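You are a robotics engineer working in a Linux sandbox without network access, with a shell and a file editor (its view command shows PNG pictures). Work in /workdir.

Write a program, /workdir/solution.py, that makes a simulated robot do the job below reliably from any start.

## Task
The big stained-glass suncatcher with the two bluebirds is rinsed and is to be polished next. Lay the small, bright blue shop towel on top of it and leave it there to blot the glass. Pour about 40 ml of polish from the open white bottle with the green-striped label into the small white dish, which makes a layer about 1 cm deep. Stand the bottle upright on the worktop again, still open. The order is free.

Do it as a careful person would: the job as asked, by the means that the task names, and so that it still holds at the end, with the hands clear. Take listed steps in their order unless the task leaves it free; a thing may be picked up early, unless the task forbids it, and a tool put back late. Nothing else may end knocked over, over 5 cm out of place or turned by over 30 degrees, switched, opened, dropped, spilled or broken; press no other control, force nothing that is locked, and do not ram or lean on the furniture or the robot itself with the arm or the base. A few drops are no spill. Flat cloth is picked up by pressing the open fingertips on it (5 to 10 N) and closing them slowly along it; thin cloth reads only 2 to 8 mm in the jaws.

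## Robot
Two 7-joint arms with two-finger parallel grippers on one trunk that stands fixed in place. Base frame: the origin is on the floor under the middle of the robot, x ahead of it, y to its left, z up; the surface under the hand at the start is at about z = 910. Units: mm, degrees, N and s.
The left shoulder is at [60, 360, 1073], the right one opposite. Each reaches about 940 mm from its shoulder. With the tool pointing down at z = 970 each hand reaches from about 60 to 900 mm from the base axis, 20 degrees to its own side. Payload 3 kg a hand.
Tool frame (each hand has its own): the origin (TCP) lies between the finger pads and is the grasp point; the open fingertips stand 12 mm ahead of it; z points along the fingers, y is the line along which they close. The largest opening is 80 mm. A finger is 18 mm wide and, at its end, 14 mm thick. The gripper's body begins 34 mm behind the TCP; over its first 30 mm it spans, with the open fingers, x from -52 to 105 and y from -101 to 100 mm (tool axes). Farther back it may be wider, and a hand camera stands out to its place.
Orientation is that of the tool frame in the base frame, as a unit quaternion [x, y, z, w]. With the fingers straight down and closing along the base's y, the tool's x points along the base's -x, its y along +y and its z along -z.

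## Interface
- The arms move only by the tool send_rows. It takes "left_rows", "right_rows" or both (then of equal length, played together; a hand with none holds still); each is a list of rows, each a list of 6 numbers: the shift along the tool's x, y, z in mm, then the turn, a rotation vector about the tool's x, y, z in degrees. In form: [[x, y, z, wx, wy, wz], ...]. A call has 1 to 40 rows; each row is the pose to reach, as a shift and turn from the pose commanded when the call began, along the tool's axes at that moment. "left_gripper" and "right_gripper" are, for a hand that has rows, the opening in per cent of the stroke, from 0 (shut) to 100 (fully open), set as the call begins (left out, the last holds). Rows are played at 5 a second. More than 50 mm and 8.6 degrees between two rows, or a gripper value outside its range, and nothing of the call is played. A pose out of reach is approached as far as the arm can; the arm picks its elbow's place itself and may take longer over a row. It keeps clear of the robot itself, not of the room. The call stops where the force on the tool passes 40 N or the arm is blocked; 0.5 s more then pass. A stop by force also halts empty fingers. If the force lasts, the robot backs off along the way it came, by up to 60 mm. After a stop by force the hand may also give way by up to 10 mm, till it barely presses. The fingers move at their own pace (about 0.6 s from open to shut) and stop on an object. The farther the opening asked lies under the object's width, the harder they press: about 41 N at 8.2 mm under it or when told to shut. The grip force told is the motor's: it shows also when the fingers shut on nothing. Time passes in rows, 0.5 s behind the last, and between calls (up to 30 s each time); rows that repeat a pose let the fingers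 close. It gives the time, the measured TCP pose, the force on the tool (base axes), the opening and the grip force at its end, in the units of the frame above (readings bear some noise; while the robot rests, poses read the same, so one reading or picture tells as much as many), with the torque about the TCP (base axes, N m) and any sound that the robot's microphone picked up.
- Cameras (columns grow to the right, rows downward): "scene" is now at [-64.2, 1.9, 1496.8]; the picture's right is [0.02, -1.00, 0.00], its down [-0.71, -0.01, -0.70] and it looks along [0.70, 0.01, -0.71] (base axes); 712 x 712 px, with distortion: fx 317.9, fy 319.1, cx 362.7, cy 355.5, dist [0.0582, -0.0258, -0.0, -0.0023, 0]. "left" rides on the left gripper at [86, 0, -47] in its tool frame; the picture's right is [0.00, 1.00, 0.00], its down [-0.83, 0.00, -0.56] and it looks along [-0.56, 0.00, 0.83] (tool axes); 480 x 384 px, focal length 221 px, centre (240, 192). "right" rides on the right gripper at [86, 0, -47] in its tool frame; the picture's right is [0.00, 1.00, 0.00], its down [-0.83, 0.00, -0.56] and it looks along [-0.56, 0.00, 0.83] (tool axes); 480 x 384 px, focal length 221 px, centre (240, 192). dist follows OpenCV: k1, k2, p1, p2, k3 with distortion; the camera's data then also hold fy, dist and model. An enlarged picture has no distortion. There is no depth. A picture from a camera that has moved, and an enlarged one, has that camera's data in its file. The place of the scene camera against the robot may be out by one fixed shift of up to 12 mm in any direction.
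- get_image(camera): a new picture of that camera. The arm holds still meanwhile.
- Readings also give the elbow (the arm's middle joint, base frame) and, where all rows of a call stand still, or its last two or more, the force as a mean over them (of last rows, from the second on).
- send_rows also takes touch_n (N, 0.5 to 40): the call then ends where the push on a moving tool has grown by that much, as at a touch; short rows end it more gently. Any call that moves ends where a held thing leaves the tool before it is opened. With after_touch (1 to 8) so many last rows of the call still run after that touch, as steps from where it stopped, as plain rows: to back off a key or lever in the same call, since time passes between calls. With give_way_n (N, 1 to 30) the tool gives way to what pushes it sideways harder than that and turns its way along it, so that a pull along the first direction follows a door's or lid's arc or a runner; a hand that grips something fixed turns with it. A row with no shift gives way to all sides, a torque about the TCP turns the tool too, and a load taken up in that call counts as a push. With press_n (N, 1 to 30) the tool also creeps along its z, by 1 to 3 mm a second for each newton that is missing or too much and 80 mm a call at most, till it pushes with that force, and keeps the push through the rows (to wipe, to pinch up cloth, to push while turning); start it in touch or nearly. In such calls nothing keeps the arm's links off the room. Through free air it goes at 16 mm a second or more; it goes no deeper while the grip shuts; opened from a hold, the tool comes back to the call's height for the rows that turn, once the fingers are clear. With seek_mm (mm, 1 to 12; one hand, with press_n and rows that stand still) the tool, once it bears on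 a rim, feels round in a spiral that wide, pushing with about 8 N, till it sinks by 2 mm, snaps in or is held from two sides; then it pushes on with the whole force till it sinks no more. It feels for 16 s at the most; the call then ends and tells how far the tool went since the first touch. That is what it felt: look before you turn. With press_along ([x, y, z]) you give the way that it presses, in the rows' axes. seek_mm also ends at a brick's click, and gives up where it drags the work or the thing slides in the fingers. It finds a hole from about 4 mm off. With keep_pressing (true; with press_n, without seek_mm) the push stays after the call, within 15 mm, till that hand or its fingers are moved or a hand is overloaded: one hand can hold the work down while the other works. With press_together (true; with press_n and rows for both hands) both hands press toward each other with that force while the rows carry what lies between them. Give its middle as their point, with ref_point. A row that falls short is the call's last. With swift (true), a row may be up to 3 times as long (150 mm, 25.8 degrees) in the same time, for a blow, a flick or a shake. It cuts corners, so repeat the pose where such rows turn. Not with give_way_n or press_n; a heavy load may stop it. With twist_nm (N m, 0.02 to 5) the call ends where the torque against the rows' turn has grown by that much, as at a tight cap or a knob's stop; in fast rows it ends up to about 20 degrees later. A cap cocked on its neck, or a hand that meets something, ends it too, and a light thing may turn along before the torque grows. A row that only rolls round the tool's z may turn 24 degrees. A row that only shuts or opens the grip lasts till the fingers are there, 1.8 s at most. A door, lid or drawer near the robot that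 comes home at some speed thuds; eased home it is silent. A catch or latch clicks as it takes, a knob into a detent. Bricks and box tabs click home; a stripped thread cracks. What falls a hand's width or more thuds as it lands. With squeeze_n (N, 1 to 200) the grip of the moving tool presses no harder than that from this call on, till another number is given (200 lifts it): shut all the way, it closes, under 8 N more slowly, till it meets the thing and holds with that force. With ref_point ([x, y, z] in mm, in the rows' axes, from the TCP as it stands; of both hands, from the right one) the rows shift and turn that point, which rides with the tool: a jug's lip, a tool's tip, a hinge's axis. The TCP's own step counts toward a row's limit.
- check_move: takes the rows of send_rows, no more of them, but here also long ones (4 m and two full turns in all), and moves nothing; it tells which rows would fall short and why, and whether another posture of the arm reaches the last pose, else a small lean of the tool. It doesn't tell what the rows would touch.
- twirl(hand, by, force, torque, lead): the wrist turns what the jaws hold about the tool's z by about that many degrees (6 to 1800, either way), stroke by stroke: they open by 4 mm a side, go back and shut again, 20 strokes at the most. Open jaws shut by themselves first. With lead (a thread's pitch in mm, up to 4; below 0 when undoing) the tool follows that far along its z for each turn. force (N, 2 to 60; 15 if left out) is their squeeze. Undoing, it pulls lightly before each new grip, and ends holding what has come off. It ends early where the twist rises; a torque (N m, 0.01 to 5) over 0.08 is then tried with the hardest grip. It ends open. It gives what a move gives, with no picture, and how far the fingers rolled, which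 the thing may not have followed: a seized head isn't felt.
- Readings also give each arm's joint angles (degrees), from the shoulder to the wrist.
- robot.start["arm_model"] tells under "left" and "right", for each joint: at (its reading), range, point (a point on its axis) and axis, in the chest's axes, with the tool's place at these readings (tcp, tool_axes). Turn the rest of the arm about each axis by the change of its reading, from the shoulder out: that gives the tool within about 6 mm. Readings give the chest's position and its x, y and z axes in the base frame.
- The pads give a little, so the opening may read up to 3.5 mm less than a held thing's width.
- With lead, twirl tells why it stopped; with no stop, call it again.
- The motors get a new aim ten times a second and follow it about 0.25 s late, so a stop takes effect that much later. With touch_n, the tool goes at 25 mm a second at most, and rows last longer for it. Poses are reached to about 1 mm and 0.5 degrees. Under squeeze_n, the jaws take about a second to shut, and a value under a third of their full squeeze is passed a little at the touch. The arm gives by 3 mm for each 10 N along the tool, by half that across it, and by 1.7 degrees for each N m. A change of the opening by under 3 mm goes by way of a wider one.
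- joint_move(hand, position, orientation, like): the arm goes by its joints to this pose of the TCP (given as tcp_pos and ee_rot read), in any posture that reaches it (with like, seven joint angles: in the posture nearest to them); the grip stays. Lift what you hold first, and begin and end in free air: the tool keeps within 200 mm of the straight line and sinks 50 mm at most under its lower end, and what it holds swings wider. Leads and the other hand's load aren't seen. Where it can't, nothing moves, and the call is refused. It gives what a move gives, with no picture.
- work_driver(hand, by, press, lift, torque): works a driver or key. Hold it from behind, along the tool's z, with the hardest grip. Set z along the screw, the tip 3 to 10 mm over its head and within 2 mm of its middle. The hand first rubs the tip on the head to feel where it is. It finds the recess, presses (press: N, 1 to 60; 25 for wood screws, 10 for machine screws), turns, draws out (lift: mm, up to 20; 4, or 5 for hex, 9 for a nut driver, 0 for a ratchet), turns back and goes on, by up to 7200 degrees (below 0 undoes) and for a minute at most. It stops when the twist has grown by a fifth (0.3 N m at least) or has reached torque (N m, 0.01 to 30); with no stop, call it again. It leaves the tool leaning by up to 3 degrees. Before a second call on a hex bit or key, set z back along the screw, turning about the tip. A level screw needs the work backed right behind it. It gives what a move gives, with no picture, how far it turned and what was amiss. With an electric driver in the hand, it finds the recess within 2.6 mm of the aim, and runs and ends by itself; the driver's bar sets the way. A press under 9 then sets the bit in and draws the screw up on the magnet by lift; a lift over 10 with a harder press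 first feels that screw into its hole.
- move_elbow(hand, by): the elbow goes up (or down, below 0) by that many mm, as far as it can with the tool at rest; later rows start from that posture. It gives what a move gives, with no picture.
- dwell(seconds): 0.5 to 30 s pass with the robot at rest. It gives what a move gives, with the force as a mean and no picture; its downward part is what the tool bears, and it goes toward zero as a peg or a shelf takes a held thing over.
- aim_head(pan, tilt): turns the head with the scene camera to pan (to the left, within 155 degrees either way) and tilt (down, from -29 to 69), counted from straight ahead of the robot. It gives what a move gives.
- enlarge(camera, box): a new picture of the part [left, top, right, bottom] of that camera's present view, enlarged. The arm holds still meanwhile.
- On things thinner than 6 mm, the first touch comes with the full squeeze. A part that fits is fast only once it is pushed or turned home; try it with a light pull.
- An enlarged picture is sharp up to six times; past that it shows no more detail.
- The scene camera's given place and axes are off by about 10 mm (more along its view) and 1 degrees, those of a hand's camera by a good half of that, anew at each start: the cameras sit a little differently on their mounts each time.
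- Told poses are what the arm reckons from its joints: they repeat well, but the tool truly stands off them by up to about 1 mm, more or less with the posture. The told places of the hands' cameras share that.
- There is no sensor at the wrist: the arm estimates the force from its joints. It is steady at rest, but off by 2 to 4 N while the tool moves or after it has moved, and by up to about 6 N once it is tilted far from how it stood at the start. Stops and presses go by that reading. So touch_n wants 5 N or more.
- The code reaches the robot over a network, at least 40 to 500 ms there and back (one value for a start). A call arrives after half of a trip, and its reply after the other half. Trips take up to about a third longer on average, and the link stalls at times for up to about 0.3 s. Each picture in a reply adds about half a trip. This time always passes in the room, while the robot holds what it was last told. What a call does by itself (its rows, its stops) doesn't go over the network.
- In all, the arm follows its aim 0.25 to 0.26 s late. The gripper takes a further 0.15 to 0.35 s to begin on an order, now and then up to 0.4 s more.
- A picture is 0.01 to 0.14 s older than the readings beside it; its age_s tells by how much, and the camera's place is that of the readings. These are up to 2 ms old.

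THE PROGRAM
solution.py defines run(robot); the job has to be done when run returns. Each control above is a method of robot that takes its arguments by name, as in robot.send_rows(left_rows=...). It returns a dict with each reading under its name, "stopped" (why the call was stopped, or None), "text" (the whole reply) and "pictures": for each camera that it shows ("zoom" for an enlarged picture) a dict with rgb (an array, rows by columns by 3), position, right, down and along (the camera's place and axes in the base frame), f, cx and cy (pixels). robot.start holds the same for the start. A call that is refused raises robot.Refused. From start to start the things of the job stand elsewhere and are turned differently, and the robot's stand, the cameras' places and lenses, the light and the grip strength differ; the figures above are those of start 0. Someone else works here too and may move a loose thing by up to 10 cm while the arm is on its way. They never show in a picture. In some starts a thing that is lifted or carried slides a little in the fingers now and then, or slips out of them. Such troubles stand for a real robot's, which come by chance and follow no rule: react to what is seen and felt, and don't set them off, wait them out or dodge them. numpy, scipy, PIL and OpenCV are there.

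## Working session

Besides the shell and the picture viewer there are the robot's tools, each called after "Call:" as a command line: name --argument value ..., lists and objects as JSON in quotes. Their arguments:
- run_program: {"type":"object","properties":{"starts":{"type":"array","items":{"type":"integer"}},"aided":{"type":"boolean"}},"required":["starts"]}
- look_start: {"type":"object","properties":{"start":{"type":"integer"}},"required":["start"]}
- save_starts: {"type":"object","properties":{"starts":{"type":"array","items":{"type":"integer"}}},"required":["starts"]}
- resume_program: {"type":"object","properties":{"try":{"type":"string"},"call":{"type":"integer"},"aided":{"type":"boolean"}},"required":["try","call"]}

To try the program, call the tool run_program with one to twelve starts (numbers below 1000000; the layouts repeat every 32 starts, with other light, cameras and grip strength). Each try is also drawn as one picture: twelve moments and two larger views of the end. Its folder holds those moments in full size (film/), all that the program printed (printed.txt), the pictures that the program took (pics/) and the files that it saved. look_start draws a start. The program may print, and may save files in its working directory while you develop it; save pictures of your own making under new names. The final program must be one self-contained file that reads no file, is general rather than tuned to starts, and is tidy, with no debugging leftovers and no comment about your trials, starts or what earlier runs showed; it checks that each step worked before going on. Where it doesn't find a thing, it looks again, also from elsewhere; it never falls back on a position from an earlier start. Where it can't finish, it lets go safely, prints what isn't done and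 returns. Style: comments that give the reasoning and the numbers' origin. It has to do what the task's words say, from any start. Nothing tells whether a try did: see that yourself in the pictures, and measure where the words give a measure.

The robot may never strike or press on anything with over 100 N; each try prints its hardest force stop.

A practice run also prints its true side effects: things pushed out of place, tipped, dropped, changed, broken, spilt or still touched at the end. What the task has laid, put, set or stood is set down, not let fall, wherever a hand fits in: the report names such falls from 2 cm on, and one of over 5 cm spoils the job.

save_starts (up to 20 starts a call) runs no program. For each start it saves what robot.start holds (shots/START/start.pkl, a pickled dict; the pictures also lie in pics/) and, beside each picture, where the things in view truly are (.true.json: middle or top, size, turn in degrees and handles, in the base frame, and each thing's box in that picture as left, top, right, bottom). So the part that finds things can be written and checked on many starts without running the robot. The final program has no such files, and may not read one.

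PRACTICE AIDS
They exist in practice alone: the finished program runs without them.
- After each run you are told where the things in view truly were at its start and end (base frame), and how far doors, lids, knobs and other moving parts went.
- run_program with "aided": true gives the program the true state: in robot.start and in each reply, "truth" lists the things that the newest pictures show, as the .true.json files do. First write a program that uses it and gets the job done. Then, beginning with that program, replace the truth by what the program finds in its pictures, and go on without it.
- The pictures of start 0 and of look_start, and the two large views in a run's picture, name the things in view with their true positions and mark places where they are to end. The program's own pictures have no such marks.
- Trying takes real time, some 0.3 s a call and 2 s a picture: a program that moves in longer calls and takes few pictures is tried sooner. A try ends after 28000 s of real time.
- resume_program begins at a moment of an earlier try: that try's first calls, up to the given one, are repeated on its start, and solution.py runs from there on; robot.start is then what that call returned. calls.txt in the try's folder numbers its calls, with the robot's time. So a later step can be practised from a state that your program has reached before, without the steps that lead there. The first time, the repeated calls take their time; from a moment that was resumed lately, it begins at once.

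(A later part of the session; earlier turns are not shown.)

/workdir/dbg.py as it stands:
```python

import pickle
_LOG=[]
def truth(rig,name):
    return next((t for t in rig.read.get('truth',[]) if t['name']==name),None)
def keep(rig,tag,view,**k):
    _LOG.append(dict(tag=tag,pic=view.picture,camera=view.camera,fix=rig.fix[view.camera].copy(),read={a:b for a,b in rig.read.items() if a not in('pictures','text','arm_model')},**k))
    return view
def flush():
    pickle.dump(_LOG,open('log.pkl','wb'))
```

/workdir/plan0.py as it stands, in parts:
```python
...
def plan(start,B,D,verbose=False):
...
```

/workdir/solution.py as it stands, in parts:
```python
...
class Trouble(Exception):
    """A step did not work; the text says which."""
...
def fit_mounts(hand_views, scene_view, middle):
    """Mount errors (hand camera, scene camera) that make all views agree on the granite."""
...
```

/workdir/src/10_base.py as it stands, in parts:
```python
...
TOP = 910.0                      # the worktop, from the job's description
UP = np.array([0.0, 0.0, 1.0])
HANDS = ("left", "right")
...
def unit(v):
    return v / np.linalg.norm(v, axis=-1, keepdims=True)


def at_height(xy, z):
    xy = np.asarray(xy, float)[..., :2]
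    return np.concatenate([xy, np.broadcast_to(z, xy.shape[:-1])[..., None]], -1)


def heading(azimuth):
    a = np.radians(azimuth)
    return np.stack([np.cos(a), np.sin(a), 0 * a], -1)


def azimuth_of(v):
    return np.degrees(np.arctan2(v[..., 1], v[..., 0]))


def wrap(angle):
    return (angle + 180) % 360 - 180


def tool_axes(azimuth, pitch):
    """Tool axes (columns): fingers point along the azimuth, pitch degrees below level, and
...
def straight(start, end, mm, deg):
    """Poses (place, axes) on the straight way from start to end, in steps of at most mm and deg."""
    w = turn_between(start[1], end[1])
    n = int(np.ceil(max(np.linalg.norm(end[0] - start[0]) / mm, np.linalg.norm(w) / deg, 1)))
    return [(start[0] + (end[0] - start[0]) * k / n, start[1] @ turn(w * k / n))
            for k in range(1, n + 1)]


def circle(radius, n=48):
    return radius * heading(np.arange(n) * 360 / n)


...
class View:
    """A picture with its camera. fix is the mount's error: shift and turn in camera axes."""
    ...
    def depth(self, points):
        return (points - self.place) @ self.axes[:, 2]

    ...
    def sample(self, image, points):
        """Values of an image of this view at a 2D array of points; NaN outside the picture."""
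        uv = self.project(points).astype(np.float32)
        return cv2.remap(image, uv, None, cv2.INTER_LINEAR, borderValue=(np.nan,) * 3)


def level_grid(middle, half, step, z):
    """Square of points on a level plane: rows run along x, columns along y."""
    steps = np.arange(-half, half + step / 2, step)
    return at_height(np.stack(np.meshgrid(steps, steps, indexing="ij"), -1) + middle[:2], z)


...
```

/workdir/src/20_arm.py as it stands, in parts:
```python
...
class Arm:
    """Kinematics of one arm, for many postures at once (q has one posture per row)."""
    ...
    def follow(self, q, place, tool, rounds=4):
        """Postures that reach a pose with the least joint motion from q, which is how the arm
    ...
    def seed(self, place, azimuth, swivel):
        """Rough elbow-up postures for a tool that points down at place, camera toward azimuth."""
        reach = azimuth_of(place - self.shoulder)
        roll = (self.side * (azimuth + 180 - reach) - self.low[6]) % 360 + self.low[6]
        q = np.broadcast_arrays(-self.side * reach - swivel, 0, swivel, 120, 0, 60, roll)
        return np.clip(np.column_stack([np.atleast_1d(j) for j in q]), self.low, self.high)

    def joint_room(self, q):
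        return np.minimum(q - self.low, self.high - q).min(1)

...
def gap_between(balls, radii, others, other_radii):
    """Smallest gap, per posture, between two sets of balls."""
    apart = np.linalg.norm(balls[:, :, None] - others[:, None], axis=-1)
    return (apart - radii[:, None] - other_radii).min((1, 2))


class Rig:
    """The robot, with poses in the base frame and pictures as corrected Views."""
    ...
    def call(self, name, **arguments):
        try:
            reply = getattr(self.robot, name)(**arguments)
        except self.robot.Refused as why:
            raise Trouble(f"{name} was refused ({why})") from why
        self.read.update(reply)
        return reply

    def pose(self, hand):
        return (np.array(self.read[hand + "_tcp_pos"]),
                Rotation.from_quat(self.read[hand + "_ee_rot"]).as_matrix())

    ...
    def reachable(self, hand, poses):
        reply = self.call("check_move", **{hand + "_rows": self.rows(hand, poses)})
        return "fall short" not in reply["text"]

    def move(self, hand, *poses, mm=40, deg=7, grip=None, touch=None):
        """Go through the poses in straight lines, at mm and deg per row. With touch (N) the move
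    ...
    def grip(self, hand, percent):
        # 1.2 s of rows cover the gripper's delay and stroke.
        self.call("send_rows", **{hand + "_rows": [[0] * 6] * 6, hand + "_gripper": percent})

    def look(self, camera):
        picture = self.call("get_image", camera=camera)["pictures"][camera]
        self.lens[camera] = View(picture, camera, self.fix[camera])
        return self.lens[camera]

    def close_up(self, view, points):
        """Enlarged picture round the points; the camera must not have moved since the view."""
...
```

View /workdir/v/a.png

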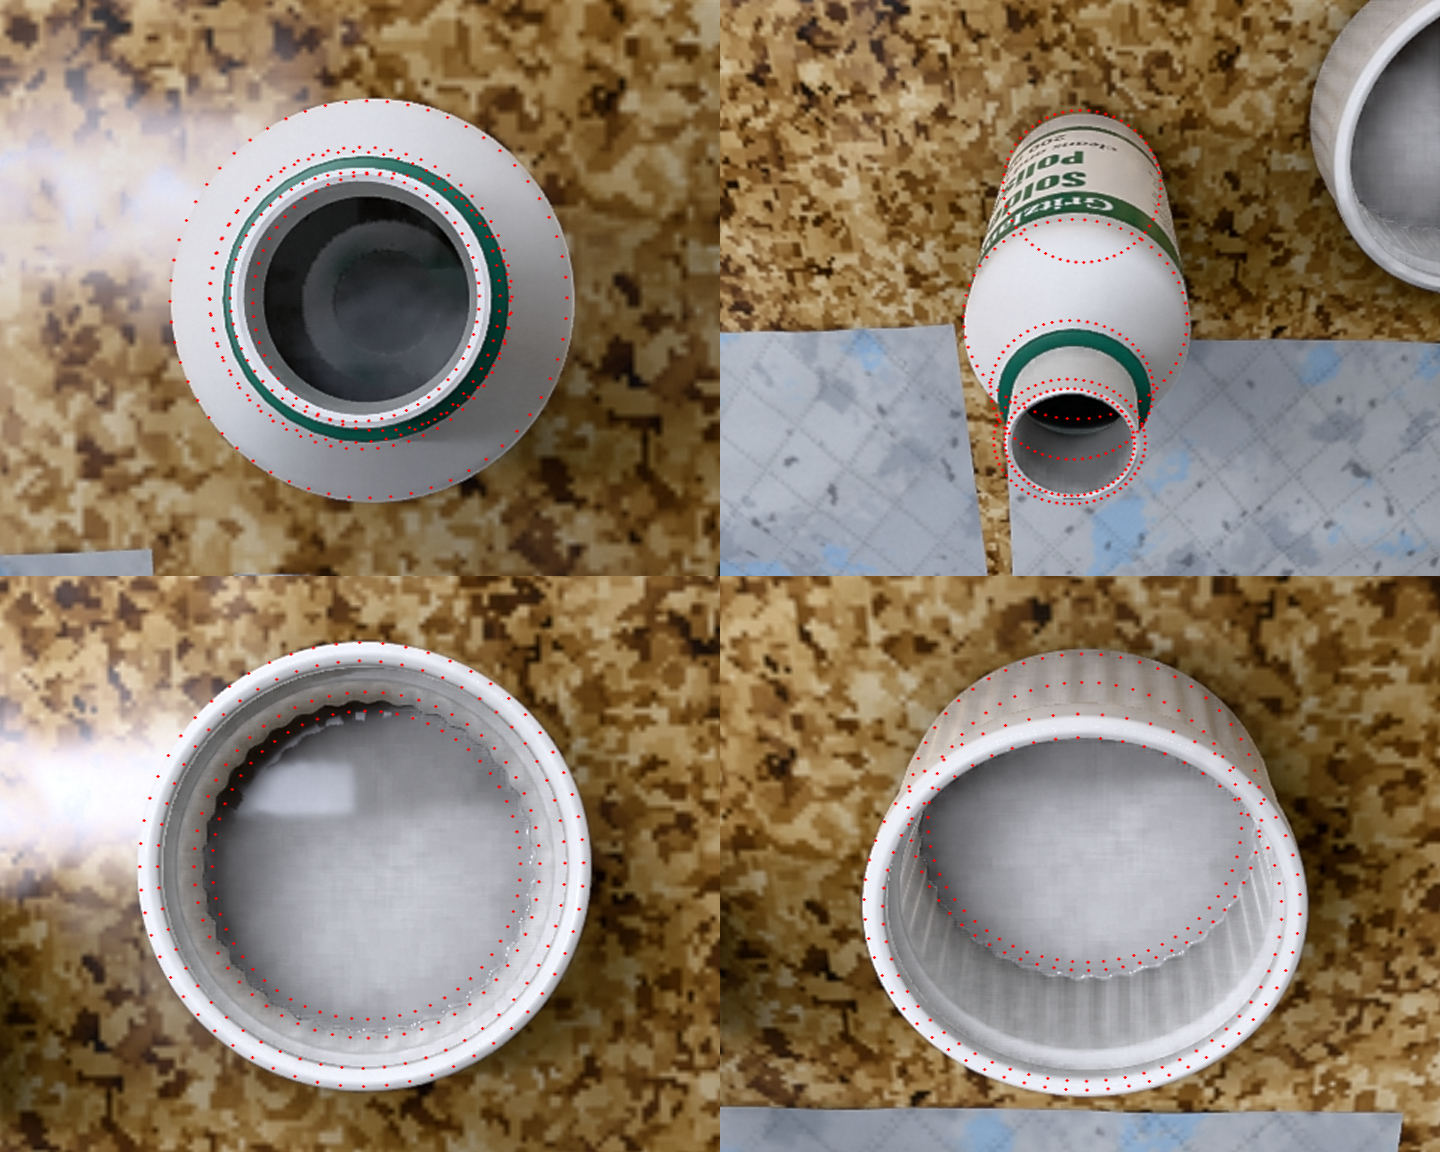

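```bash
cd /workdir/src; cat > 30_see.py <<'E'

# ---------------------------------------------------------------- finding things

# The bottle and the dish, as measured in calibrated close-ups.
BOTTLE_R, BOTTLE_H, NECK_R = 26.0, 148.0, 12.7
RING_R, RING_H = 15.4, 132.0     # the green ring under the neck
DISH_R, DISH_H = 44.7, 46.0
DISH_FLOOR, DISH_INNER_R = 6.0, 37.0


def ramp(value, low, high):
    return np.clip((value - low) / (high - low), 0, 1).astype(np.float32)


def colour_maps(view):
    """Per pixel, from 0 to 1: label green, and anything but the brown granite. Ratios of the
    channels keep both free of brightness; blue over red is about 0.35 on granite, 0.9 on white."""
    r, g, b = np.moveaxis(cv2.GaussianBlur(view.rgb, None, 0.7) + 6, -1, 0)
    green = ramp((g - r) / (g + r), 0.0, 0.25) * ramp(g / b, 0.85, 1.0)
    return {"green": green, "pale": ramp(b / r, 0.45, 0.75) * ramp(r + g + b, 70, 130)}


def arc(colour, radius, height, first, last, inward, upward=0.0):
    """An edge on a round thing, from angle first to last (0 faces the camera). The colour lies
    on its side toward (inward, upward) and not on the other."""
    return colour, np.array([(radius, height, a, -inward, upward) for a in np.linspace(first, last, 16)])


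def flanks(colour, radius, low, high):
    return colour, np.array([(radius, z, a, -1, 0) for z in np.linspace(low, high, 8) for a in (-82, 82)])


NECK_EDGES = [arc("green", RING_R, RING_H - 1, -100, 100, 1), arc("green", NECK_R, RING_H + 1, -60, 60, -1),
              arc("pale", NECK_R, BOTTLE_H, 100, 260, 1)]
BODY_EDGES = [flanks("pale", BOTTLE_R, 5, 100), arc("pale", BOTTLE_R - 0.5, 2, -70, 70, 1),
              arc("green", BOTTLE_R, 87, -65, 65, 0, -1), arc("green", BOTTLE_R, 72, -65, 65, 0, 1)]
BOTTLE_EDGES = NECK_EDGES + BODY_EDGES
DISH_EDGES = [arc("pale", DISH_R, 43.5, 70, 172, 1), arc("pale", DISH_R, 43.5, 188, 290, 1),
              arc("pale", 41.5, 1, -70, 70, 1)]


def edge_scores(view, maps, edges, feet, axis, reach):
    """How well a round thing standing on each of the feet explains the picture: the mean colour
    step over its edges, taken reach mm to either side. Edges outside the picture count as 0."""
    axis = np.broadcast_to(axis, feet.shape)[:, None]
    toward = view.place - feet[:, None]
    toward = unit(toward - axis * (toward * axis).sum(-1, keepdims=True))
    across = np.cross(axis, toward)
    total = 0
    for colour, table in edges:
        radius, height, angle, outward, upward = table.T[:, :, None]
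        out = toward * np.cos(np.radians(angle)) + across * np.sin(np.radians(angle))
        points, step = feet[:, None] + radius * out + height * axis, reach * (outward * out + upward * axis)
        contrast = view.sample(maps[colour], points + step) - view.sample(maps[colour], points - step)
        total = total + np.nan_to_num(contrast).mean(1)
    return total / len(edges)


def standing_places(view, edges, middle, half):
    """The likeliest places (best first, with their scores) of a round thing on the worktop."""
    maps = colour_maps(view)
    grid = level_grid(middle, half, 5.0, TOP)
    scores = np.array([edge_scores(view, maps, edges, row, UP, 5.0) for row in grid], np.float32)
    peaks = scores == cv2.dilate(scores, np.ones((13, 13), np.uint8))
    order = np.argsort(-scores[peaks])[:4]
    return list(zip(grid[peaks][order], scores[peaks][order]))


def settle(view, edges, place, half):
    """Place, within about half of the one given, where the edges fit best, and that fit."""
    maps = colour_maps(view)
    pixel = view.depth(place + 60 * UP) / view.matrix[0, 0]
    for span, step, reach in ((half, 2.5, 3.0), (3.0, 0.5, max(1.2, 1.5 * pixel))):
        feet = level_grid(place, span, step, TOP).reshape(-1, 3)
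        scores = edge_scores(view, maps, edges, feet, UP, reach)
        place = feet[scores.argmax()]
    return place, scores.max()


def from_above(view, middle, half, z, step=2.0):
    """The view redrawn as a map of the level plane at z: its points, and red, green and blue."""
    grid = level_grid(middle, half, step, z)
    rgb = np.nan_to_num(view.sample(cv2.GaussianBlur(view.rgb, None, 0.6), grid))
    return grid, np.moveaxis(rgb + 4, -1, 0)


def blobs(mask, grid):
    """Points of each connected patch of the mask, largest first."""
    count, labels = cv2.connectedComponents(mask.astype(np.uint8), connectivity=4)
    return sorted((grid[labels == k] for k in range(1, count)), key=len, reverse=True)


class Towel:
    """Outline of the towel as seen from above."""

    def __init__(self, points, step):
        self.points, self.area = points, len(points) * step ** 2
        self.middle = points.mean(0)
        _, _, angle = cv2.minAreaRect(points[:, :2].astype(np.float32))
        self.azimuth = (angle + 45) % 90 - 45        # of the sides that run away from the robot

    def extent(self, direction):
        """From where to where it reaches along a direction, counted from its middle."""
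        return np.percentile((self.points - self.middle) @ direction, [1, 99])


def find_towel(view, middle, half, z):
    """The largest patch of bright sky blue, if it has a towel's size. The wings of the birds and
    the towel's mirror image in the wall are under half as bright, the blue bowl has less green."""
    grid, (r, g, b) = from_above(view, middle, half, z)
    blue = (b > 1.6 * r) & (b > 1.1 * g) & (g > 0.42 * b) & (g > 1.25 * r)
    if blue.sum() < 500:
        return None
    mask = (blue & (b > 0.5 * np.percentile(b[blue], 90))).astype(np.uint8)
    mask = cv2.morphologyEx(mask, cv2.MORPH_CLOSE, np.ones((3, 3), np.uint8))
    found = blobs(cv2.morphologyEx(mask, cv2.MORPH_OPEN, np.ones((7, 7), np.uint8)), grid)
    towel = Towel(found[0], 2.0) if found else None
    return towel if towel and 6000 < towel.area < 45000 else None


def find_heart(view, middle, half, z):
    """The red heart between the bluebirds' beaks, which is the suncatcher's middle: a small red
    patch with dark blue glass on opposite sides of it."""
    grid, (r, g, b) = from_above(view, middle, half, z)
    navy = grid[(b > 1.4 * r) & (b > 1.15 * g) & (b > 16)]
    best, best_score = None, 800.0
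    for patch in blobs((r > 2.4 * g) & (r > 1.8 * b) & (b > 0.8 * g) & (r > 40), grid):
        if not 100 < 4 * len(patch) < 1200:          # it measures about 28 by 28 mm
            continue
        offsets = navy - patch.mean(0)
        offsets = offsets[np.abs(np.linalg.norm(offsets, axis=1) - 135) < 65]
        sides = offsets @ circle(1, 12).T > 70
        score = 4.0 * np.minimum(sides[:, :6].sum(0), sides[:, 6:].sum(0)).max()
        if score > best_score:
            best, best_score = patch.mean(0), score
    return best

E
cd ..; cat > t5.py <<'E'
for f in ('10_base','30_see'): exec(open(f'src/{f}.py').read())
import pickle,json,time
np.set_printoptions(precision=0,suppress=True,linewidth=150)
for s in range(32):
    st=pickle.load(open(f'shots/{s}/start.pkl','rb')); T={t['name']:np.array(t.get('centre',[0,0,0])) for t in json.load(open(f'shots/{s}/pics/000_scene.true.json'))['things']}
    v=View(st['pictures']['scene'],'scene'); t0=time.time(); out=f'{s:2d}'
    for n,E in (('polish bottle',BODY_EDGES),('polish dish',DISH_EDGES)):
        c=standing_places(v,E,np.array([500,300.]),550)
        out+=f' | {(c[0][0]-T[n])[:2]} {c[0][1]:.2f} 2nd {c[1][0][:2]} {c[1][1]:.2f}'
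    t=find_towel(v,np.array([700,0.]),600,920); h=find_heart(v,np.array([700,0.]),600,924)
    print(out,'|',t and f"{(t.middle-T['shop towel'])[:2]} {t.area:.0f} {t.azimuth:.0f}",'|',None if h is None else (h-T['bluebird suncatcher'])[:2])
print(time.time()-t0)
E
python3 t5.py
```

```text
 0 | [20. 15.] 0.48 2nd [870. 625.] 0.35 | [552. 246.] 0.53 2nd [445. 245.] 0.53 | [34. -0.] 24300 3 | [10. -7.]
 1 | [ 8. 12.] 0.52 2nd [910. 265.] 0.40 | [ 7. 27.] 0.74 2nd [1050.   85.] 0.66 | [33. 17.] 24028 2 | [10.  9.]
 2 | [ -1. -21.] 0.70 2nd [880. 330.] 0.41 | [ -2. -19.] 0.86 2nd [1010.   75.] 0.69 | [  3. -39.] 22688 3 | [ -8. -39.]
 3 | [15. 15.] 0.54 2nd [910. 215.] 0.39 | [13. 14.] 0.76 2nd [1040.  135.] 0.63 | [34. 15.] 23720 4 | [19.  7.]
 4 | [-9.  8.] 0.61 2nd [920. 410.] 0.40 | [-7. 18.] 0.71 2nd [1040.  175.] 0.70 | [-15.   5.] 21828 2 | [-25.   6.]
 5 | [-4.  4.] 0.63 2nd [835. 255.] 0.42 | [-5.  5.] 0.73 2nd [995. 120.] 0.73 | [-8.  4.] 22276 3 | [-17.   1.]
 6 | [  9. -17.] 0.62 2nd [940. 180.] 0.41 | [  7. -14.] 0.93 2nd [935. 440.] 0.64 | [  3. -22.] 21448 1 | [-12. -19.]
 7 | [ 2. 12.] 0.65 2nd [925. 120.] 0.39 | [-1. 13.] 0.75 2nd [1050.   15.] 0.64 | [-3. 11.] 22132 2 | [-13.  10.]
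 8 | [21.  4.] 0.55 2nd [885. 655.] 0.37 | [674. 319.] 0.54 2nd [345. 200.] 0.52 | [56.  7.] 25724 3 | [27. -4.]
 9 | [27. 22.] 0.51 2nd [960. 335.] 0.43 | [18. 17.] 0.65 2nd [955. 485.] 0.64 | [29. 15.] 23076 2 | [15. 12.]
10 | [ 7. 10.] 0.52 2nd [880. 220.] 0.42 | [ 1. 10.] 0.83 2nd [1000.  130.] 0.66 | [ 1. 16.] 21828 4 | [-8. 15.]
11 | [20. 20.] 0.69 2nd [920. 280.] 0.42 | [16. 24.] 0.64 2nd [960. 500.] 0.61 | [26. 24.] 23388 2 | [10. 18.]
12 | [10.  1.] 0.69 2nd [930. 225.] 0.42 | [470. 151.] 0.63 2nd [465. 325.] 0.60 | [-0.  6.] 21572 3 | [-7.  6.]
13 | [13. 12.] 0.62 2nd [850. 635.] 0.39 | [12. 31.] 0.61 2nd [950. 485.] 0.55 | [16.  6.] 23600 2 | [-3. -1.]
14 | [9. 9.] 0.68 2nd [950. 235.] 0.39 | [ 7. 21.] 0.63 2nd [950. 385.] 0.60 | [16.  9.] 23488 1 | [-3.  7.]
15 | [ 1. 14.] 0.76 2nd [920. 300.] 0.44 | [-2. 14.] 0.84 2nd [1040.  130.] 0.68 | [-15.  17.] 21172 2 | [-24.  17.]
16 | [3. 3.] 0.55 2nd [780. 655.] 0.42 | [1. 1.] 0.83 2nd [995. 170.] 0.71 | [-10.   2.] 21684 1 | [-18.   4.]
17 | [17. 16.] 0.66 2nd [950. 435.] 0.40 | [ 9. 16.] 0.73 2nd [950. 535.] 0.61 | [24. 12.] 22672 3 | [10.  6.]
18 | [29. 11.] 0.44 2nd [965. 345.] 0.39 | [493. 111.] 0.61 2nd [495. 380.] 0.56 | [30.  5.] 23128 2 | [8. 3.]
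19 | [ 36. -10.] 0.57 2nd [825. 630.] 0.36 | [526. 288.] 0.54 2nd [430. 420.] 0.51 | [ 59. -12.] 25552 5 | [ 37. -23.]
20 | [-5.  1.] 0.55 2nd [855. 210.] 0.41 | [-10.  -2.] 0.74 2nd [980. -45.] 0.69 | [-14.   6.] 22036 4 | [-17.   5.]
21 | [ 14. -10.] 0.68 2nd [940. 280.] 0.40 | [  9. -10.] 0.63 2nd [945. 445.] 0.60 | [  9. -19.] 22188 2 | [ -5. -18.]
22 | [ 8. -4.] 0.51 2nd [925. 280.] 0.44 | [-5. -1.] 0.82 2nd [1050.  105.] 0.69 | [ -3. -10.] 21948 3 | [ -8. -14.]
23 | [17. -2.] 0.55 2nd [965. 225.] 0.37 | [15.  4.] 0.80 2nd [975. 475.] 0.48 | [32. -6.] 23596 2 | [12. -7.]
24 | [-3. -4.] 0.42 2nd [920. 155.] 0.41 | [-4. -3.] 0.71 2nd [1050.   50.] 0.69 | [-11.  -9.] 22376 2 | [-25.  -8.]
25 | [  6. -14.] 0.46 2nd [880. 145.] 0.43 | [ -3. -12.] 0.81 2nd [1000.   35.] 0.72 | [ -5. -23.] 22188 2 | [-15. -24.]
26 | [ 3. 13.] 0.81 2nd [880. 290.] 0.39 | [ 1. 13.] 0.79 2nd [1005.   80.] 0.72 | [ 4. 19.] 21896 2 | [-3. 16.]
27 | [ 4. 10.] 0.67 2nd [885. 285.] 0.40 | [-4. 12.] 0.73 2nd [1025.   60.] 0.70 | [12. -2.] 23320 3 | [-1. -7.]
28 | [2. 8.] 0.70 2nd [880. 270.] 0.42 | [ 573. -315.] 0.73 2nd [430. 385.] 0.64 | [-3.  5.] 22080 2 | [-14.   8.]
29 | [3. 6.] 0.56 2nd [880. 200.] 0.41 | [695.  22.] 0.72 2nd [915. 410.] 0.63 | [-12.  -4.] 22180 3 | [-19.  -5.]
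30 | [-10.   1.] 0.65 2nd [845. 190.] 0.40 | [-18.  -1.] 0.86 2nd [830. 445.] 0.68 | [-36.  -3.] 20744 4 | [-37.  -1.]
31 | [  3. -11.] 0.46 2nd [860. 150.] 0.38 | [ -6. -10.] 0.84 2nd [980.  45.] 0.66 | [-17. -14.] 21484 3 | [-21. -12.]
1.179823875427246
```

```bash
cd /workdir/src; cat > 40_plan.py <<'E'

# ---------------------------------------------------------------- planning the pour

GRIP_H = 80.0        # above the foot: 20 mm of straight body remain if the bottle slides
GRIP_PITCH = 15.0    # steeper, the bottle's shoulder would meet the gripper's body
CARRY_H = 25.0       # under the foot while carrying: low, yet over the 16 mm cap
STAND_OFF = 92.0     # from the dish's middle to the upright bottle: both radii and 20 mm
# Stations (back, up) of the hand on its way to the bottle; at the first it clears the bottle
# even when it swings.
STATIONS = ((90, 240), (90, 130), (90, 10), (45, 0), (0, 0))


class Hold:
    """How the bottle sits in the hand: its foot in tool axes, and the tool's pitch at which it
    stands upright."""

    def __init__(self, foot=None, pitch=GRIP_PITCH):
        self.pitch = pitch
        self.axis, _, self.front = tool_axes(0, pitch)[[2, 1, 0]]
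        self.foot = self.front - GRIP_H * self.axis if foot is None else foot
        self.lip = self.foot + BOTTLE_H * self.axis + NECK_R * self.front

    def upright(self, foot, azimuth):
        """Tool pose that holds the bottle upright with its foot there."""
        axes = tool_axes(azimuth, self.pitch)
        return foot - axes @ self.foot, axes

    def tilted(self, dish, azimuth, tilt):
        """Tool pose that holds the bottle tilted toward the dish. The lip comes in to 7 mm short
        of the middle, as a slow stream falls nearly straight. It sinks as far as the foot's edge
        allows, and at most to where the bottle's belly is 12 mm over the rim."""
        axes, a = tool_axes(azimuth, self.pitch + tilt), np.radians(tilt)
        height = max(CARRY_H + BOTTLE_H * np.cos(a) + (BOTTLE_R - NECK_R) * np.sin(a), DISH_H + 32)
        short = np.interp(tilt, [0, 45], [STAND_OFF - NECK_R, 7])
        return at_height(dish, TOP + height) - short * heading(azimuth) - axes @ self.lip, axes

    def carried(self, bottle, dish, grasp, pour, share):
        """Tool pose at a share of the way from the bottle's place to beside the dish: straight up
        to the circle of STAND_OFF round the dish, then along it."""
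        away = (bottle - dish) * [1, 1, 0]
        round_by = wrap(pour + 180 - azimuth_of(away))
        free = np.degrees(np.arccos(min(STAND_OFF / np.linalg.norm(away), 1)))
        first = np.clip(round_by, -free, free)
        join = STAND_OFF * heading(azimuth_of(away) + first)
        line = np.linalg.norm(join - away, axis=-1) + 1e-6
        gone = share * (line + STAND_OFF * np.radians(np.abs(round_by - first)))
        along = np.sign(round_by) * np.degrees(np.maximum(gone - line, 0) / STAND_OFF)
        place = (STAND_OFF * heading(azimuth_of(away) + first + along)
                 + (away - join) * np.maximum(1 - gone / line, 0)[..., None])
        return self.upright(at_height(dish + place, TOP + CARRY_H), grasp + share * (pour - grasp))

    def station(self, bottle, azimuth, back, up):
        return self.upright(at_height(bottle, TOP + up) - back * heading(azimuth), azimuth)

    def whole_way(self, bottle, dish, grasp, pour):
        """Tool poses from the first station to the steepest tilt that a pour may need."""
        stations = ((90, 240), (90, 185), (90, 130), (90, 70), (90, 10), (45, 0), (0, 0))
        return ([self.station(bottle, grasp, *s) for s in stations]
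                + [self.carried(bottle, dish, grasp, pour, s) for s in np.linspace(0, 1, 13)]
                + [self.tilted(dish, pour, t) for t in np.linspace(0, 96, 11)[1:]])


def parked(arm):
    """Pose and posture out of the way: high, to the side, and short of the tap."""
    place, axes = np.array([380.0, arm.side * 620.0, 1330.0]), tool_axes(180, 90)
    return place, axes, arm.follow(arm.seed(place, 180, 0), place, axes, 30)[0]


def room_gap(balls, radii):
    """Gap to the worktop, to the row of things along the back wall (they begin 780 mm out) and
    to the tap's side of the sink (from 560 mm out, over 340 mm to the right)."""
    x, y, z = np.moveaxis(balls, -1, 0)
    return (np.minimum.reduce([np.maximum(z - TOP, 220 - x), 780 - x, np.maximum(560 - x, y + 340)]) - radii).min(1)


def plan_pours(arms, hand, bottle, dish):
    """Ways (score, hand, grasp azimuth, pour azimuth, first posture) to do the pour with this
    hand, best first. Each is followed backward from the pour, where the tool points down and a
    posture is easy to guess. The score is the smallest margin on the way, 1 being ample."""
    arm, other = arms[hand], arms[HANDS[hand == "left"]]
    pour, swing, swivel = (g.ravel() for g in np.meshgrid(
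        np.arange(-180, 180, 15.0), np.arange(-90, 91, 18.0), np.arange(-60, 61, 20.0)))
    grasp = pour + swing
    way = Hold().whole_way(bottle, dish, grasp, pour)[::-1]
    q, reached = arm.follow(arm.seed(dish, pour, swivel), *way[0], 25)
    other_balls, radii = other.balls(parked(other)[2]), Arm.RADII
    dish_ball = at_height(dish, TOP + 10)[None, None]
    score = np.where(reached, 1.2, -9.0)
    for place, axes in way:
        live = np.flatnonzero(score > -0.5)
        if not len(live):
            return []
        new, reached = arm.follow(q[live], place[live], axes[live])
        balls = arm.balls(new)
        score[live] = np.minimum.reduce([
            score[live], np.where(reached, 9, -9), arm.joint_room(new) / 25,
            2 - np.abs(new - q[live]).max(1) / 20,                       # no whip near a singular posture
            (balls[:, 5:7, 2].mean(1) - arm.shoulder[2]) / 120,          # elbow up
            room_gap(balls[:, 5:12], radii[5:12]) / 50,
            gap_between(balls[:, 7:], radii[7:], balls[:, :5], radii[:5]) / 70,
            gap_between(balls[:, 5:], radii[5:], other_balls, radii) / 70,
            0.6 + gap_between(balls[:, 8:14], radii[8:14], dish_ball, np.array([DISH_R])) / 30])
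        q[live] = new
    # Among equals: little turning, and the bottle not carried out over the worktop's front edge.
    nearest = np.min([(place + axes @ Hold().foot)[:, 0] for place, axes in way[10:23]], 0)
    score -= np.abs(swing) / 600 + np.maximum(min(bottle[0], dish[0], 330) - nearest, 0) / 300
    return [(score[k], hand, grasp[k], pour[k], q[k]) for k in np.argsort(-score)[:40] if score[k] > -0.5]

E
cd ..; cat > t2.py <<'E'
for f in ('10_base','20_arm','30_see','40_plan'): exec(open(f'src/{f}.py').read())
import pickle,json,time
np.set_printoptions(precision=0,suppress=True,linewidth=150)
for s in range(32):
    st=pickle.load(open(f'shots/{s}/start.pkl','rb')); T={t['name']:t for t in json.load(open(f'shots/{s}/pics/000_scene.true.json'))['things']}
    B=at_height(T['polish bottle']['centre'],TOP);D=at_height(T['polish dish']['centre'],TOP)
    arms={h:Arm(st,h) for h in HANDS}
    t=time.time(); o=[plan_pours(arms,h,B,D) for h in HANDS]
    print(s,B[:2],D[:2],*[f'| {p[0][0]:.2f} {p[0][1]} {p[0][2]:.0f} {p[0][3]:.0f} {p[0][4]}' if p else '| -' for p in o])
print(time.time()-t, parked(arms['left']), parked(arms['right'])[2])
E
python3 t2.py
```

```text
0 [405. 330.] [423. 234.] | 0.88 left -135 -135 [ 93. -42. -94.  97.  23. 125.  69.] | 0.96 right 99 135 [ 72.   6. -21. 107.  93.  47.  73.]
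1 [277. -32.] [298. 283.] | 0.03 left -135 -135 [110. -59. -65. 133.  24.  66.  91.] | 0.82 right 165 165 [  7.   6.  16. 102.  50. 129.  50.]
2 [296. 161.] [292. 304.] | -0.02 left 90 90 [-42. -65.  77. 106. -13. 118. -87.] | 0.63 right 165 165 [ 18.  30.  28.  75.  54. 115.  69.]
3 [325. 225.] [367. 356.] | 0.41 left 90 90 [-42. -73.  71. 118. -11. 107. -94.] | 0.77 right 135 135 [ 60.  10. -23. 101.  77.  94.  68.]
4 [339. 167.] [462. 682.] | 1.16 left 105 105 [ 44.  16.  15.  86. -34. 149. -30.] | -
5 [369. 186.] [395. 340.] | 0.58 left 105 105 [-65. -54.  89.  93. -17. 125. -78.] | 0.87 right 135 135 [ 54.  13. -24.  97.  76. 100.  67.]
6 [471. 107.] [348. 244.] | 0.42 left 90 90 [-80. -60.  97.  71. -15. 120. -86.] | 1.07 right 114 150 [ 46.   3. -25. 109.  76.  88.  68.]
7 [338. 108.] [331. 337.] | 0.20 left 90 90 [-56. -69.  81.  90.  -9. 122. -90.] | 0.71 right 150 150 [ 24.  14.   5.  94.  63. 113.  63.]
8 [324.  -9.] [321. 181.] | 0.45 left -150 -150 [127. -53. -81. 110.  23.  90.  85.] | 1.16 right 165 165 [ 54.  19. -38.  88.  59. 139.  47.]
9 [493. 253.] [467. 368.] | 1.01 left 120 120 [-107.  -51.  112.   65.  -23.  134.  -75.] | -
10 [303.  65.] [339. 350.] | 0.22 left 105 105 [-73. -60.  97.  66. -12. 146. -78.] | 0.76 right 150 150 [ 21.   5.   5. 105.  62. 114.  59.]
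11 [455. 115.] [389. 241.] | 0.67 left 90 90 [-75. -58.  96.  76. -17. 119. -84.] | 1.09 right 132 150 [ 47.  20. -31.  89.  77. 111.  66.]
12 [360.  59.] [460. 319.] | 0.95 left 102 120 [-89. -51. 123.  54. -24. 148. -69.] | 0.75 right 135 135 [ 31.   1. -11. 111.  66. 106.  62.]
13 [477.  48.] [408. 424.] | 0.69 left -105 -105 [ 93. -50. -69. 128.  31.  59.  87.] | -
14 [376.  -9.] [313. 344.] | 0.07 left -105 -105 [ 98. -72. -61. 146.   9.  39. 110.] | 0.54 right 150 150 [ -6.  14.  25.  95.  54. 121.  59.]
15 [349. 141.] [357. 321.] | 0.36 left 90 90 [-53. -66.  81.  98. -11. 117. -88.] | 0.94 right 150 150 [ 25.  19.   7.  87.  64. 111.  66.]
16 [427. 262.] [304. 299.] | 0.05 left 90 90 [-56. -67.  74. 114. -13.  97. -92.] | 0.63 right 132 150 [35. 27.  1. 77. 73. 92. 75.]
17 [418. 289.] [441. 499.] | 1.00 left 135 135 [-102.  -44.  107.   79.  -20.  139.  -66.] | -
18 [501. 219.] [477. 369.] | 1.04 left 102 120 [-91. -44. 111.  78. -28. 121. -74.] | -
19 [444.  75.] [414. 422.] | 0.72 left -105 -105 [ 84. -53. -64. 134.  32.  61.  87.] | -
20 [265.  -6.] [385. 327.] | 0.51 left -135 -135 [ 94. -45. -58. 135.  39.  77.  79.] | 0.90 right 135 135 [ 53. -23. -31. 132.  57.  99.  64.]
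21 [486. -10.] [461. 360.] | 0.97 left -120 -120 [118. -41. -87. 108.  35.  75.  82.] | -
22 [452. 149.] [370. 356.] | 0.42 left 105 105 [-88. -63.  95.  67. -13. 130. -85.] | 0.77 right 135 135 [ 45.  25. -26.  82.  78. 111.  68.]
23 [438. 182.] [335. 371.] | 0.20 left 105 105 [-80. -64.  88.  81. -11. 123. -87.] | 0.66 right 135 135 [ 49.  25. -27.  82.  80. 108.  69.]
24 [498. 129.] [414. 428.] | 0.73 left -105 -105 [ 87. -49. -73. 122.  30.  71.  85.] | -
25 [449. 214.] [318. 302.] | 0.14 left 90 90 [-63. -66.  79. 102. -11. 102. -91.] | 0.72 right 132 150 [30. 25.  1. 79. 72. 97. 73.]
26 [272. 307.] [379. 297.] | 0.51 left 105 105 [-32. -51.  66. 126. -23. 118. -73.] | 0.65 right 114 150 [ 12.  -4.  43. 117.  90.  57.  71.]
27 [321. 130.] [324. 513.] | 0.39 left 135 135 [-91. -57. 100.  66.  -7. 157. -67.] | -
28 [298.  82.] [427. 380.] | 0.77 left 120 120 [-86. -50. 113.  61. -12. 157. -59.] | -
29 [407. 154.] [355.  38.] | 1.10 left -129 -165 [ 68.  -1. -74. 110.  54. 123.  53.] | 0.97 right 132 150 [-21.  20.  58.  98.  58.  87.  72.]
30 [295. 179.] [303. 416.] | 0.06 left 105 105 [-55. -71.  76. 101.  -9. 126. -90.] | -
31 [437.  26.] [351. 465.] | 0.41 left -90 -90 [ 84. -62. -54. 149.  28.  31. 100.] | -
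1.3395936489105225 (array([ 380.,  620., 1330.]), array([[-1.,  0., -0.],
       [ 0.,  1.,  0.],
       [ 0.,  0., -1.]]), array([[-39., -22.,  -0., 103.,   0.,  99., -39.]])) [[-39. -22.  -0. 103.   0.  99. -39.]]
```

```bash
cd /workdir/src; sed -i 's/np.linspace(0, 96, 11)\[1:\]/np.linspace(0, 92, 11)[1:]/' 40_plan.py
cat >> 30_see.py <<'E'

def outline(foot, radius, height):
    """Points round an upright cylinder, for framing a close-up."""
    return np.concatenate([foot + circle(radius, 12), foot + circle(radius, 12) + height * UP])

E
cat > 60_job.py <<'E'

# ---------------------------------------------------------------- the job

class Bench:
    """What both tasks share: parking, camera checks and looking round."""

    def __init__(self, robot):
        self.rig = Rig(robot)
        self.checked = set()         # hands whose camera mount has been measured
        self.home = set()            # hands in the start's posture, from which rows lead anywhere
        self.home.update(HANDS)

    def go_home(self, hand):
        """Up, back from the wall and into the start's posture, in front of the robot."""
        rig, arm = self.rig, self.rig.arms[hand]
        place, axes = rig.pose(hand)
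        if hand in self.home:
            rig.move(hand, (np.array([min(place[0], 430), place[1], max(place[2], 1260)]), axes))
            return
        place, axes = np.array([400.0, arm.side * 170.0, 1280.0]), tool_axes(180, 90)
        rig.swing(hand, place, axes, arm.follow(arm.seed(place, 180, 0), place, axes, 30)[0])
        self.home.add(hand)

    def park(self, hand):
        place, axes, _ = parked(self.rig.arms[hand])
        if np.linalg.norm(self.rig.pose(hand)[0] - place) > 10:
            self.go_home(hand)
            self.rig.move(hand, (place, axes), grip=100)

    def aim(self, hand, target, azimuth, pitch, height):
        """Point the hand's camera at the target from that height over the worktop."""
        axes = tool_axes(azimuth, pitch)
        along = axes @ CAMERA_ALONG
        self.rig.move(hand, (target + along * (TOP + height - target[2]) / along[2] - axes @ CAMERA_AT, axes))
        return self.rig.look(hand)

    def take_up(self, hand):
        """Make this the working hand: the other one parked, this one's camera measured. Its mount
        may be out by 10 mm, more than the grip on the bottle allows."""
        rig, side = self.rig, self.rig.arms[hand].side
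        self.park(HANDS[hand == "left"])
        self.go_home(hand)
        if hand in self.checked:
            return
        middle = np.array([450.0, 190.0 + side * 110, TOP])
        if "scene" not in self.checked:
            self.park(hand)
        scene = rig.close_up(rig.look("scene"), level_grid(middle, 240, 240, TOP))
        # Turns show the mount's shift across the view, heights the shift along it, steps its roll.
        shots = (((0, -40), 180, 60, 400), ((0, 60), 250, 72, 300), ((0, -60), 110, 72, 300), ((90, 0), 180, 88, 265))
        views = [self.aim(hand, middle + [dx, side * dy, 0], 180 + side * (azimuth - 180), pitch, height)
                 for (dx, dy), azimuth, pitch, height in shots]
        rig.fix[hand], scene_fix = fit_mounts(views, scene, middle)
        if "scene" not in self.checked:
            rig.fix["scene"] = scene_fix
        self.checked.update((hand, "scene"))
        self.go_home(hand)

    def search(self, name, finder, spots):
        """Ask the finder in the scene camera's view, then in each hand's views of the spots."""
        found = finder(self.rig.look("scene"))
        for hand in HANDS:
            if found is None:
                self.park(hand)
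        if found is None:
            found = finder(self.rig.look("scene"))
        for x, y in spots:
            if found is None:
                hand = HANDS[y < 100]
                self.take_up(hand)
                found = finder(self.aim(hand, np.array([x, y, TOP]), 180, 60 if x < 600 else 95, 380))
        if found is None:
            raise Trouble(f"the {name} was not found")
        return found


class Pouring:
    """Take the bottle from the side, tip it over the dish, and stand it down again."""

    def __init__(self, bench):
        self.bench, self.rig = bench, bench.rig
        self.bottle = self.dish = self.hand = self.hold = None

    def sight(self, view, edges, size, middle, half):
        """Foot of the bottle or the dish near middle, confirmed in a close-up; None if not there."""
        for place, score in standing_places(view, edges, middle, half):
            # Beyond 750 mm stand the other bottles and bowls, and no arm could pour there.
            if score > 0.2 and place[0] < 750:
                near = self.rig.close_up(view, outline(place, size[0] + 20, size[1] + 15))
                place, fit = settle(near, edges, place, 10)
                NOTE("sight", view.camera, size, place, round(score, 2), round(fit, 2))
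                if fit > 0.4:
                    return place
        return None

    def sight_bottle(self, view, middle, half):
        return self.sight(view, BOTTLE_EDGES, (BOTTLE_R, BOTTLE_H), middle, half)

    def sight_dish(self, view, middle, half):
        return self.sight(view, DISH_EDGES, (DISH_R, DISH_H), middle, half)

    def survey(self):
        middle, spots = np.array([450.0, 300.0, TOP]), ((400, 300), (400, 620), (420, 0))
        self.bottle = self.bench.search("bottle", lambda view: self.sight_bottle(view, middle, 550), spots)
        self.dish = self.bench.search("dish", lambda view: self.sight_dish(view, middle, 550), spots)

    def choose_way(self):
        """Bring a hand to the first station of a way that the robot itself finds free."""
        rig, bench = self.rig, self.bench
        plans = [plan for hand in HANDS for plan in plan_pours(rig.arms, hand, self.bottle, self.dish)]
        # A hand that is at work already is worth a little of the margin.
        plans.sort(key=lambda plan: -plan[0] - 0.15 * (plan[1] == self.hand))
        tried = []
        for score, hand, grasp, pour, posture in plans:
            if len(tried) == 8:
                break
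            if any(hand == h and abs(wrap(pour - p)) < 1 and np.abs(posture - q).max() < 25 for h, p, q in tried):
                continue
            tried.append((hand, pour, posture))
            NOTE("plan", round(score, 2), hand, grasp, pour, posture)
            if hand != self.hand or hand in bench.home:
                bench.take_up(hand)
            self.hand, self.grasp, self.pour = hand, grasp, pour
            way = Hold().whole_way(self.bottle, self.dish, grasp, pour)
            bench.home.discard(hand)
            try:
                rig.swing(hand, *way[0], posture)
            except Trouble as why:
                NOTE(why)
                continue
            if rig.reachable(hand, way[1:]):
                return
        raise Trouble("no arm has a free way to pour")

    def approach(self):
        """Close in on the bottle station by station, looking at each. False if it has been moved
        so far that another way is needed; the hand is then back at the first station."""
        rig, hand, planned = self.rig, self.hand, self.bottle
        for k, (back, up) in enumerate(STATIONS):
            rig.move(hand, Hold().station(self.bottle, self.grasp, back, up), mm=35 if up else 15, grip=100)
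            view = rig.look(hand)
            if back:
                seen = self.sight_bottle(view, self.bottle, 130)
            else:
                seen, fit = settle(view, NECK_EDGES, self.bottle, 10)
                NOTE("last look", seen, fit)
                seen = seen if fit > 0.4 else None
            if seen is None or np.linalg.norm(seen - planned) > 30:
                for station in STATIONS[:k][::-1]:
                    rig.move(hand, Hold().station(self.bottle, self.grasp, *station))
                return False
            self.bottle = seen
        rig.move(hand, Hold().station(self.bottle, self.grasp, 0, 0), mm=5)
        return True

E
cat >> 20_arm.py <<'E'

# Where a hand's camera sits and looks, in tool axes, from the robot's description.
CAMERA_AT, CAMERA_ALONG = np.array([86.0, 0.0, -47.0]), np.array([-0.562, 0.0, 0.827])
E
cd ..; cat >> dbg.py <<'E'
np.set_printoptions(precision=1,suppress=True,linewidth=170)
def NOTE(*a): print(*a)
E
cat > exp7.py <<'E'
def run(robot):
    try: go(Bench(robot))
    finally: flush()
def go(bench):
    rig=bench.rig
    for h in HANDS: bench.park(h)
    p=Pouring(bench); p.survey(); p.choose_way(); print(rig.fix)
    assert p.approach()
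    h=p.hand; rig.grip(h,0); keep(rig,'hold',rig.look(h)); print('true',truth(rig,'polish bottle')['centre'],truth(rig,'polish dish'))
    H=Hold()
    rig.move(h,H.carried(p.bottle,p.dish,p.grasp,p.pour,0),mm=8); keep(rig,'hold',rig.look(h))
    t=truth(rig,'polish bottle'); print('true',t['centre'])
    if t['centre'][2]<1003: return
    rig.move(h,*[H.carried(p.bottle,p.dish,p.grasp,p.pour,s) for s in np.linspace(0,1,13)[1:]],mm=15,deg=4); keep(rig,'hold',rig.look(h))
    rig.move(h,*[H.tilted(p.dish,p.pour,t) for t in range(3,46,3)]); v=keep(rig,'hold',rig.look(h))
    p.dish=p.sight_dish(v,p.dish,60)
    rig.move(h,*[H.tilted(p.dish,p.pour,t) for t in range(48,75,2)])
    for t in list(np.arange(76,86.1,1))+[86]*4:
        rig.move(h,H.tilted(p.dish,p.pour,t)); rig.call('dwell',seconds=1.)
        v=keep(rig,'pour',rig.look(h),tilt=t,dish=p.dish)
    rig.move(h,*[H.tilted(p.dish,p.pour,t) for t in range(82,39,-3)]); rig.call('dwell',seconds=2.)
    v=keep(rig,'after',rig.look(h),dish=p.dish); keep(rig,'after',rig.close_up(v,outline(p.dish,52,50)),dish=p.dish)
    rig.move(h,*[H.tilted(p.dish,p.pour,t) for t in range(36,-1,-3)])
    v=keep(rig,'after',rig.look(h),dish=p.dish); keep(rig,'after',rig.close_up(v,outline(p.dish,52,50)),dish=p.dish)
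    keep(rig,'after',rig.close_up(rig.look('scene'),outline(p.dish,52,50)),dish=p.dish)
E
cat src/*.py dbg.py exp7.py > solution.py
```

```text
(no output)
```

Call:
run_program --starts '[9]' --aided true

```text
start 9: the program crashed; ended at 62 s after 46 calls; force stops 0; side effects: polish bottle tipped; polish bottle is still touched; picture: runs/014_start9/film.png
truly, at the start (base frame, mm): shop towel middle [911.0, -14.0, 919.0], its own corners [[841.0, 64.0, 916.0], [846.0, -98.0, 922.0], [984.0, -77.0, 937.0], [981.0, 60.0, 925.0]], 82% lying open; bluebird suncatcher middle [713.0, -232.0, 923.0], turned -88.0 degrees; polish bottle middle [493.0, 253.0, 984.0], turned -56.0 degrees; polish dish middle [467.0, 368.0, 933.0], turned -35.0 degrees; granite worktop top [630.0, 572.0, 910.0], turned -90.0 degrees; polish bottle cap middle [400.0, 0.0, 918.0], turned -90.0 degrees; stained paper towel middle [685.0, 95.0, 911.0], its own corners [[543.0, 205.0, 910.0], [549.0, -22.0, 911.0], [827.0, -15.0, 912.0], [821.0, 212.0, 911.0]], 100% lying open; fresh paper towel middle [877.0, -150.0, 1393.0], its own corners [[859.0, -37.0, 1289.0], [858.0, -263.0, 1289.0], [945.0, -263.0, 1446.0], [945.0, -37.0, 1446.0]], 42% lying open; stained paper towel middle [690.0, 332.0, 911.0], its own corners [[554.0, 449.0, 910.0], [548.0, 222.0, 910.0], [826.0, 214.0, 911.0], [832.0, 442.0, 910.0]], 100% lying open; mixer tap spout middle [752.0, -425.0, 1188.0], turned to 0.0 degrees (shut 0.0, open 60.0); heart suncatcher middle [593.0, 520.0, 912.0], turned -82.0 degrees; towel unit drawer middle [514.0, 80.0, 788.0], slid to 0.0 (shut 0.0, open 475.0)
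truly, at the end (base frame, mm): shop towel middle [911.0, -14.0, 919.0], its own corners [[841.0, 64.0, 916.0], [846.0, -98.0, 922.0], [984.0, -77.0, 937.0], [981.0, 60.0, 925.0]], 82% lying open; bluebird suncatcher middle [713.0, -232.0, 923.0], turned -88.0 degrees; polish bottle middle [518.0, 324.0, 1005.0], turned -30.0 degrees; polish dish middle [467.0, 368.0, 933.0], turned -35.0 degrees; granite worktop top [630.0, 572.0, 910.0], turned -90.0 degrees; stained paper towel middle [690.0, 332.0, 911.0], its own corners [[554.0, 449.0, 910.0], [548.0, 222.0, 910.0], [826.0, 214.0, 911.0], [832.0, 442.0, 910.0]], 100% lying open; heart suncatcher middle [593.0, 520.0, 912.0], turned -82.0 degrees; supply unit drawer middle [514.0, 480.0, 788.0], slid to 0.0 (shut 0.0, open 475.0); stained paper towel middle [685.0, 95.0, 911.0], its own corners [[543.0, 205.0, 910.0], [549.0, -22.0, 911.0], [827.0, -15.0, 912.0], [821.0, 212.0, 911.0]], 100% lying open; star suncatcher middle [747.0, 523.0, 912.0], turned -76.0 degrees; towel unit drawer middle [514.0, 80.0, 788.0], slid to 0.0 (shut 0.0, open 475.0); polish bottle cap middle [400.0, 0.0, 918.0], turned -90.0 degrees; flower suncatcher middle [771.0, 648.0, 912.0], turned -110.0 degrees; bottle cap middle [536.0, -758.0, 939.0], turned -152.0 degrees; mixer tap spout middle [752.0, -425.0, 1188.0], turned to 0.0 degrees (shut 0.0, open 60.0)
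truly, parts that move: mixer tap spout turns from 0 (shut) to 60 (open) degrees: 0 at the start, 0 to 0 on the way, 0 at the end; towel unit drawer slides from 0 (shut) to 475 (open) mm: 0 at the start, 0 to 0 on the way, 0 at the end; supply unit drawer slides from 0 (shut) to 475 (open) mm: 0 at the start, 0 to 0 on the way, 0 at the end
sight scene (26.0, 148.0) [510.  267.5 910. ] 0.29 0.45
sight scene (44.7, 46.0) [483.  382.5 910. ] 0.6 0.5
plan 1.11 left 102.0 120.0 [-87.8 -39.7 107.1  87.  -30.8 115.5 -72.8]
{'left': array([ 5.9,  1.7,  9.2, -0. ,  0. ,  0.5]), 'right': array([0., 0., 0., 0., 0., 0.]), 'scene': array([ 11. ,   3.4, -12.6,  -0.7,   0.3,   0.3])}
sight left (26.0, 148.0) [493. 252. 910.] 0.31 0.55
sight left (26.0, 148.0) [493. 252. 910.] 0.42 0.53
sight left (26.0, 148.0) [493.5 252.  910. ] 0.56 0.5
sight left (26.0, 148.0) [492.5 252.  910. ] 0.48 0.41
last look [493.  252.5 910. ] 0.69397074
true [493.0, 253.0, 984.0] {'name': 'polish dish', 'centre': [467.0, 368.0, 933.0], 'size': [90.0, 88.0, 46.0], 'yaw': -35.0, 'tilt': 0, 'foot_top_z': [910.0, 956.0]}
true [493.0, 253.0, 1008.0]
sight left (44.7, 46.0) [465.5 370.  910. ] 0.29 0.26
Traceback (most recent call last):
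  File "solution.py", line 761, in run
    try: go(Bench(robot))
         ~~^^^^^^^^^^^^^^
  File "solution.py", line 776, in go
    rig.move(h,*[H.tilted(p.dish,p.pour,t) for t in range(48,75,2)])
                 ~~~~~~~~^^^^^^^^^^^^^^^^^
  File "solution.py", line 519, in tilted
    return at_height(dish, TOP + height) - short * heading(azimuth) - axes @ self.lip, axes
           ~~~~~~~~~^^^^^^^^^^^^^^^^^^^^
  File "solution.py", line 24, in at_height
    xy = np.asarray(xy, float)[..., :2]
         ~~~~~~~~~~~~~~~~~~~~~^^^^^^^^^
IndexError: too many indices for array: array is 0-dimensional, but 1 were indexed
```

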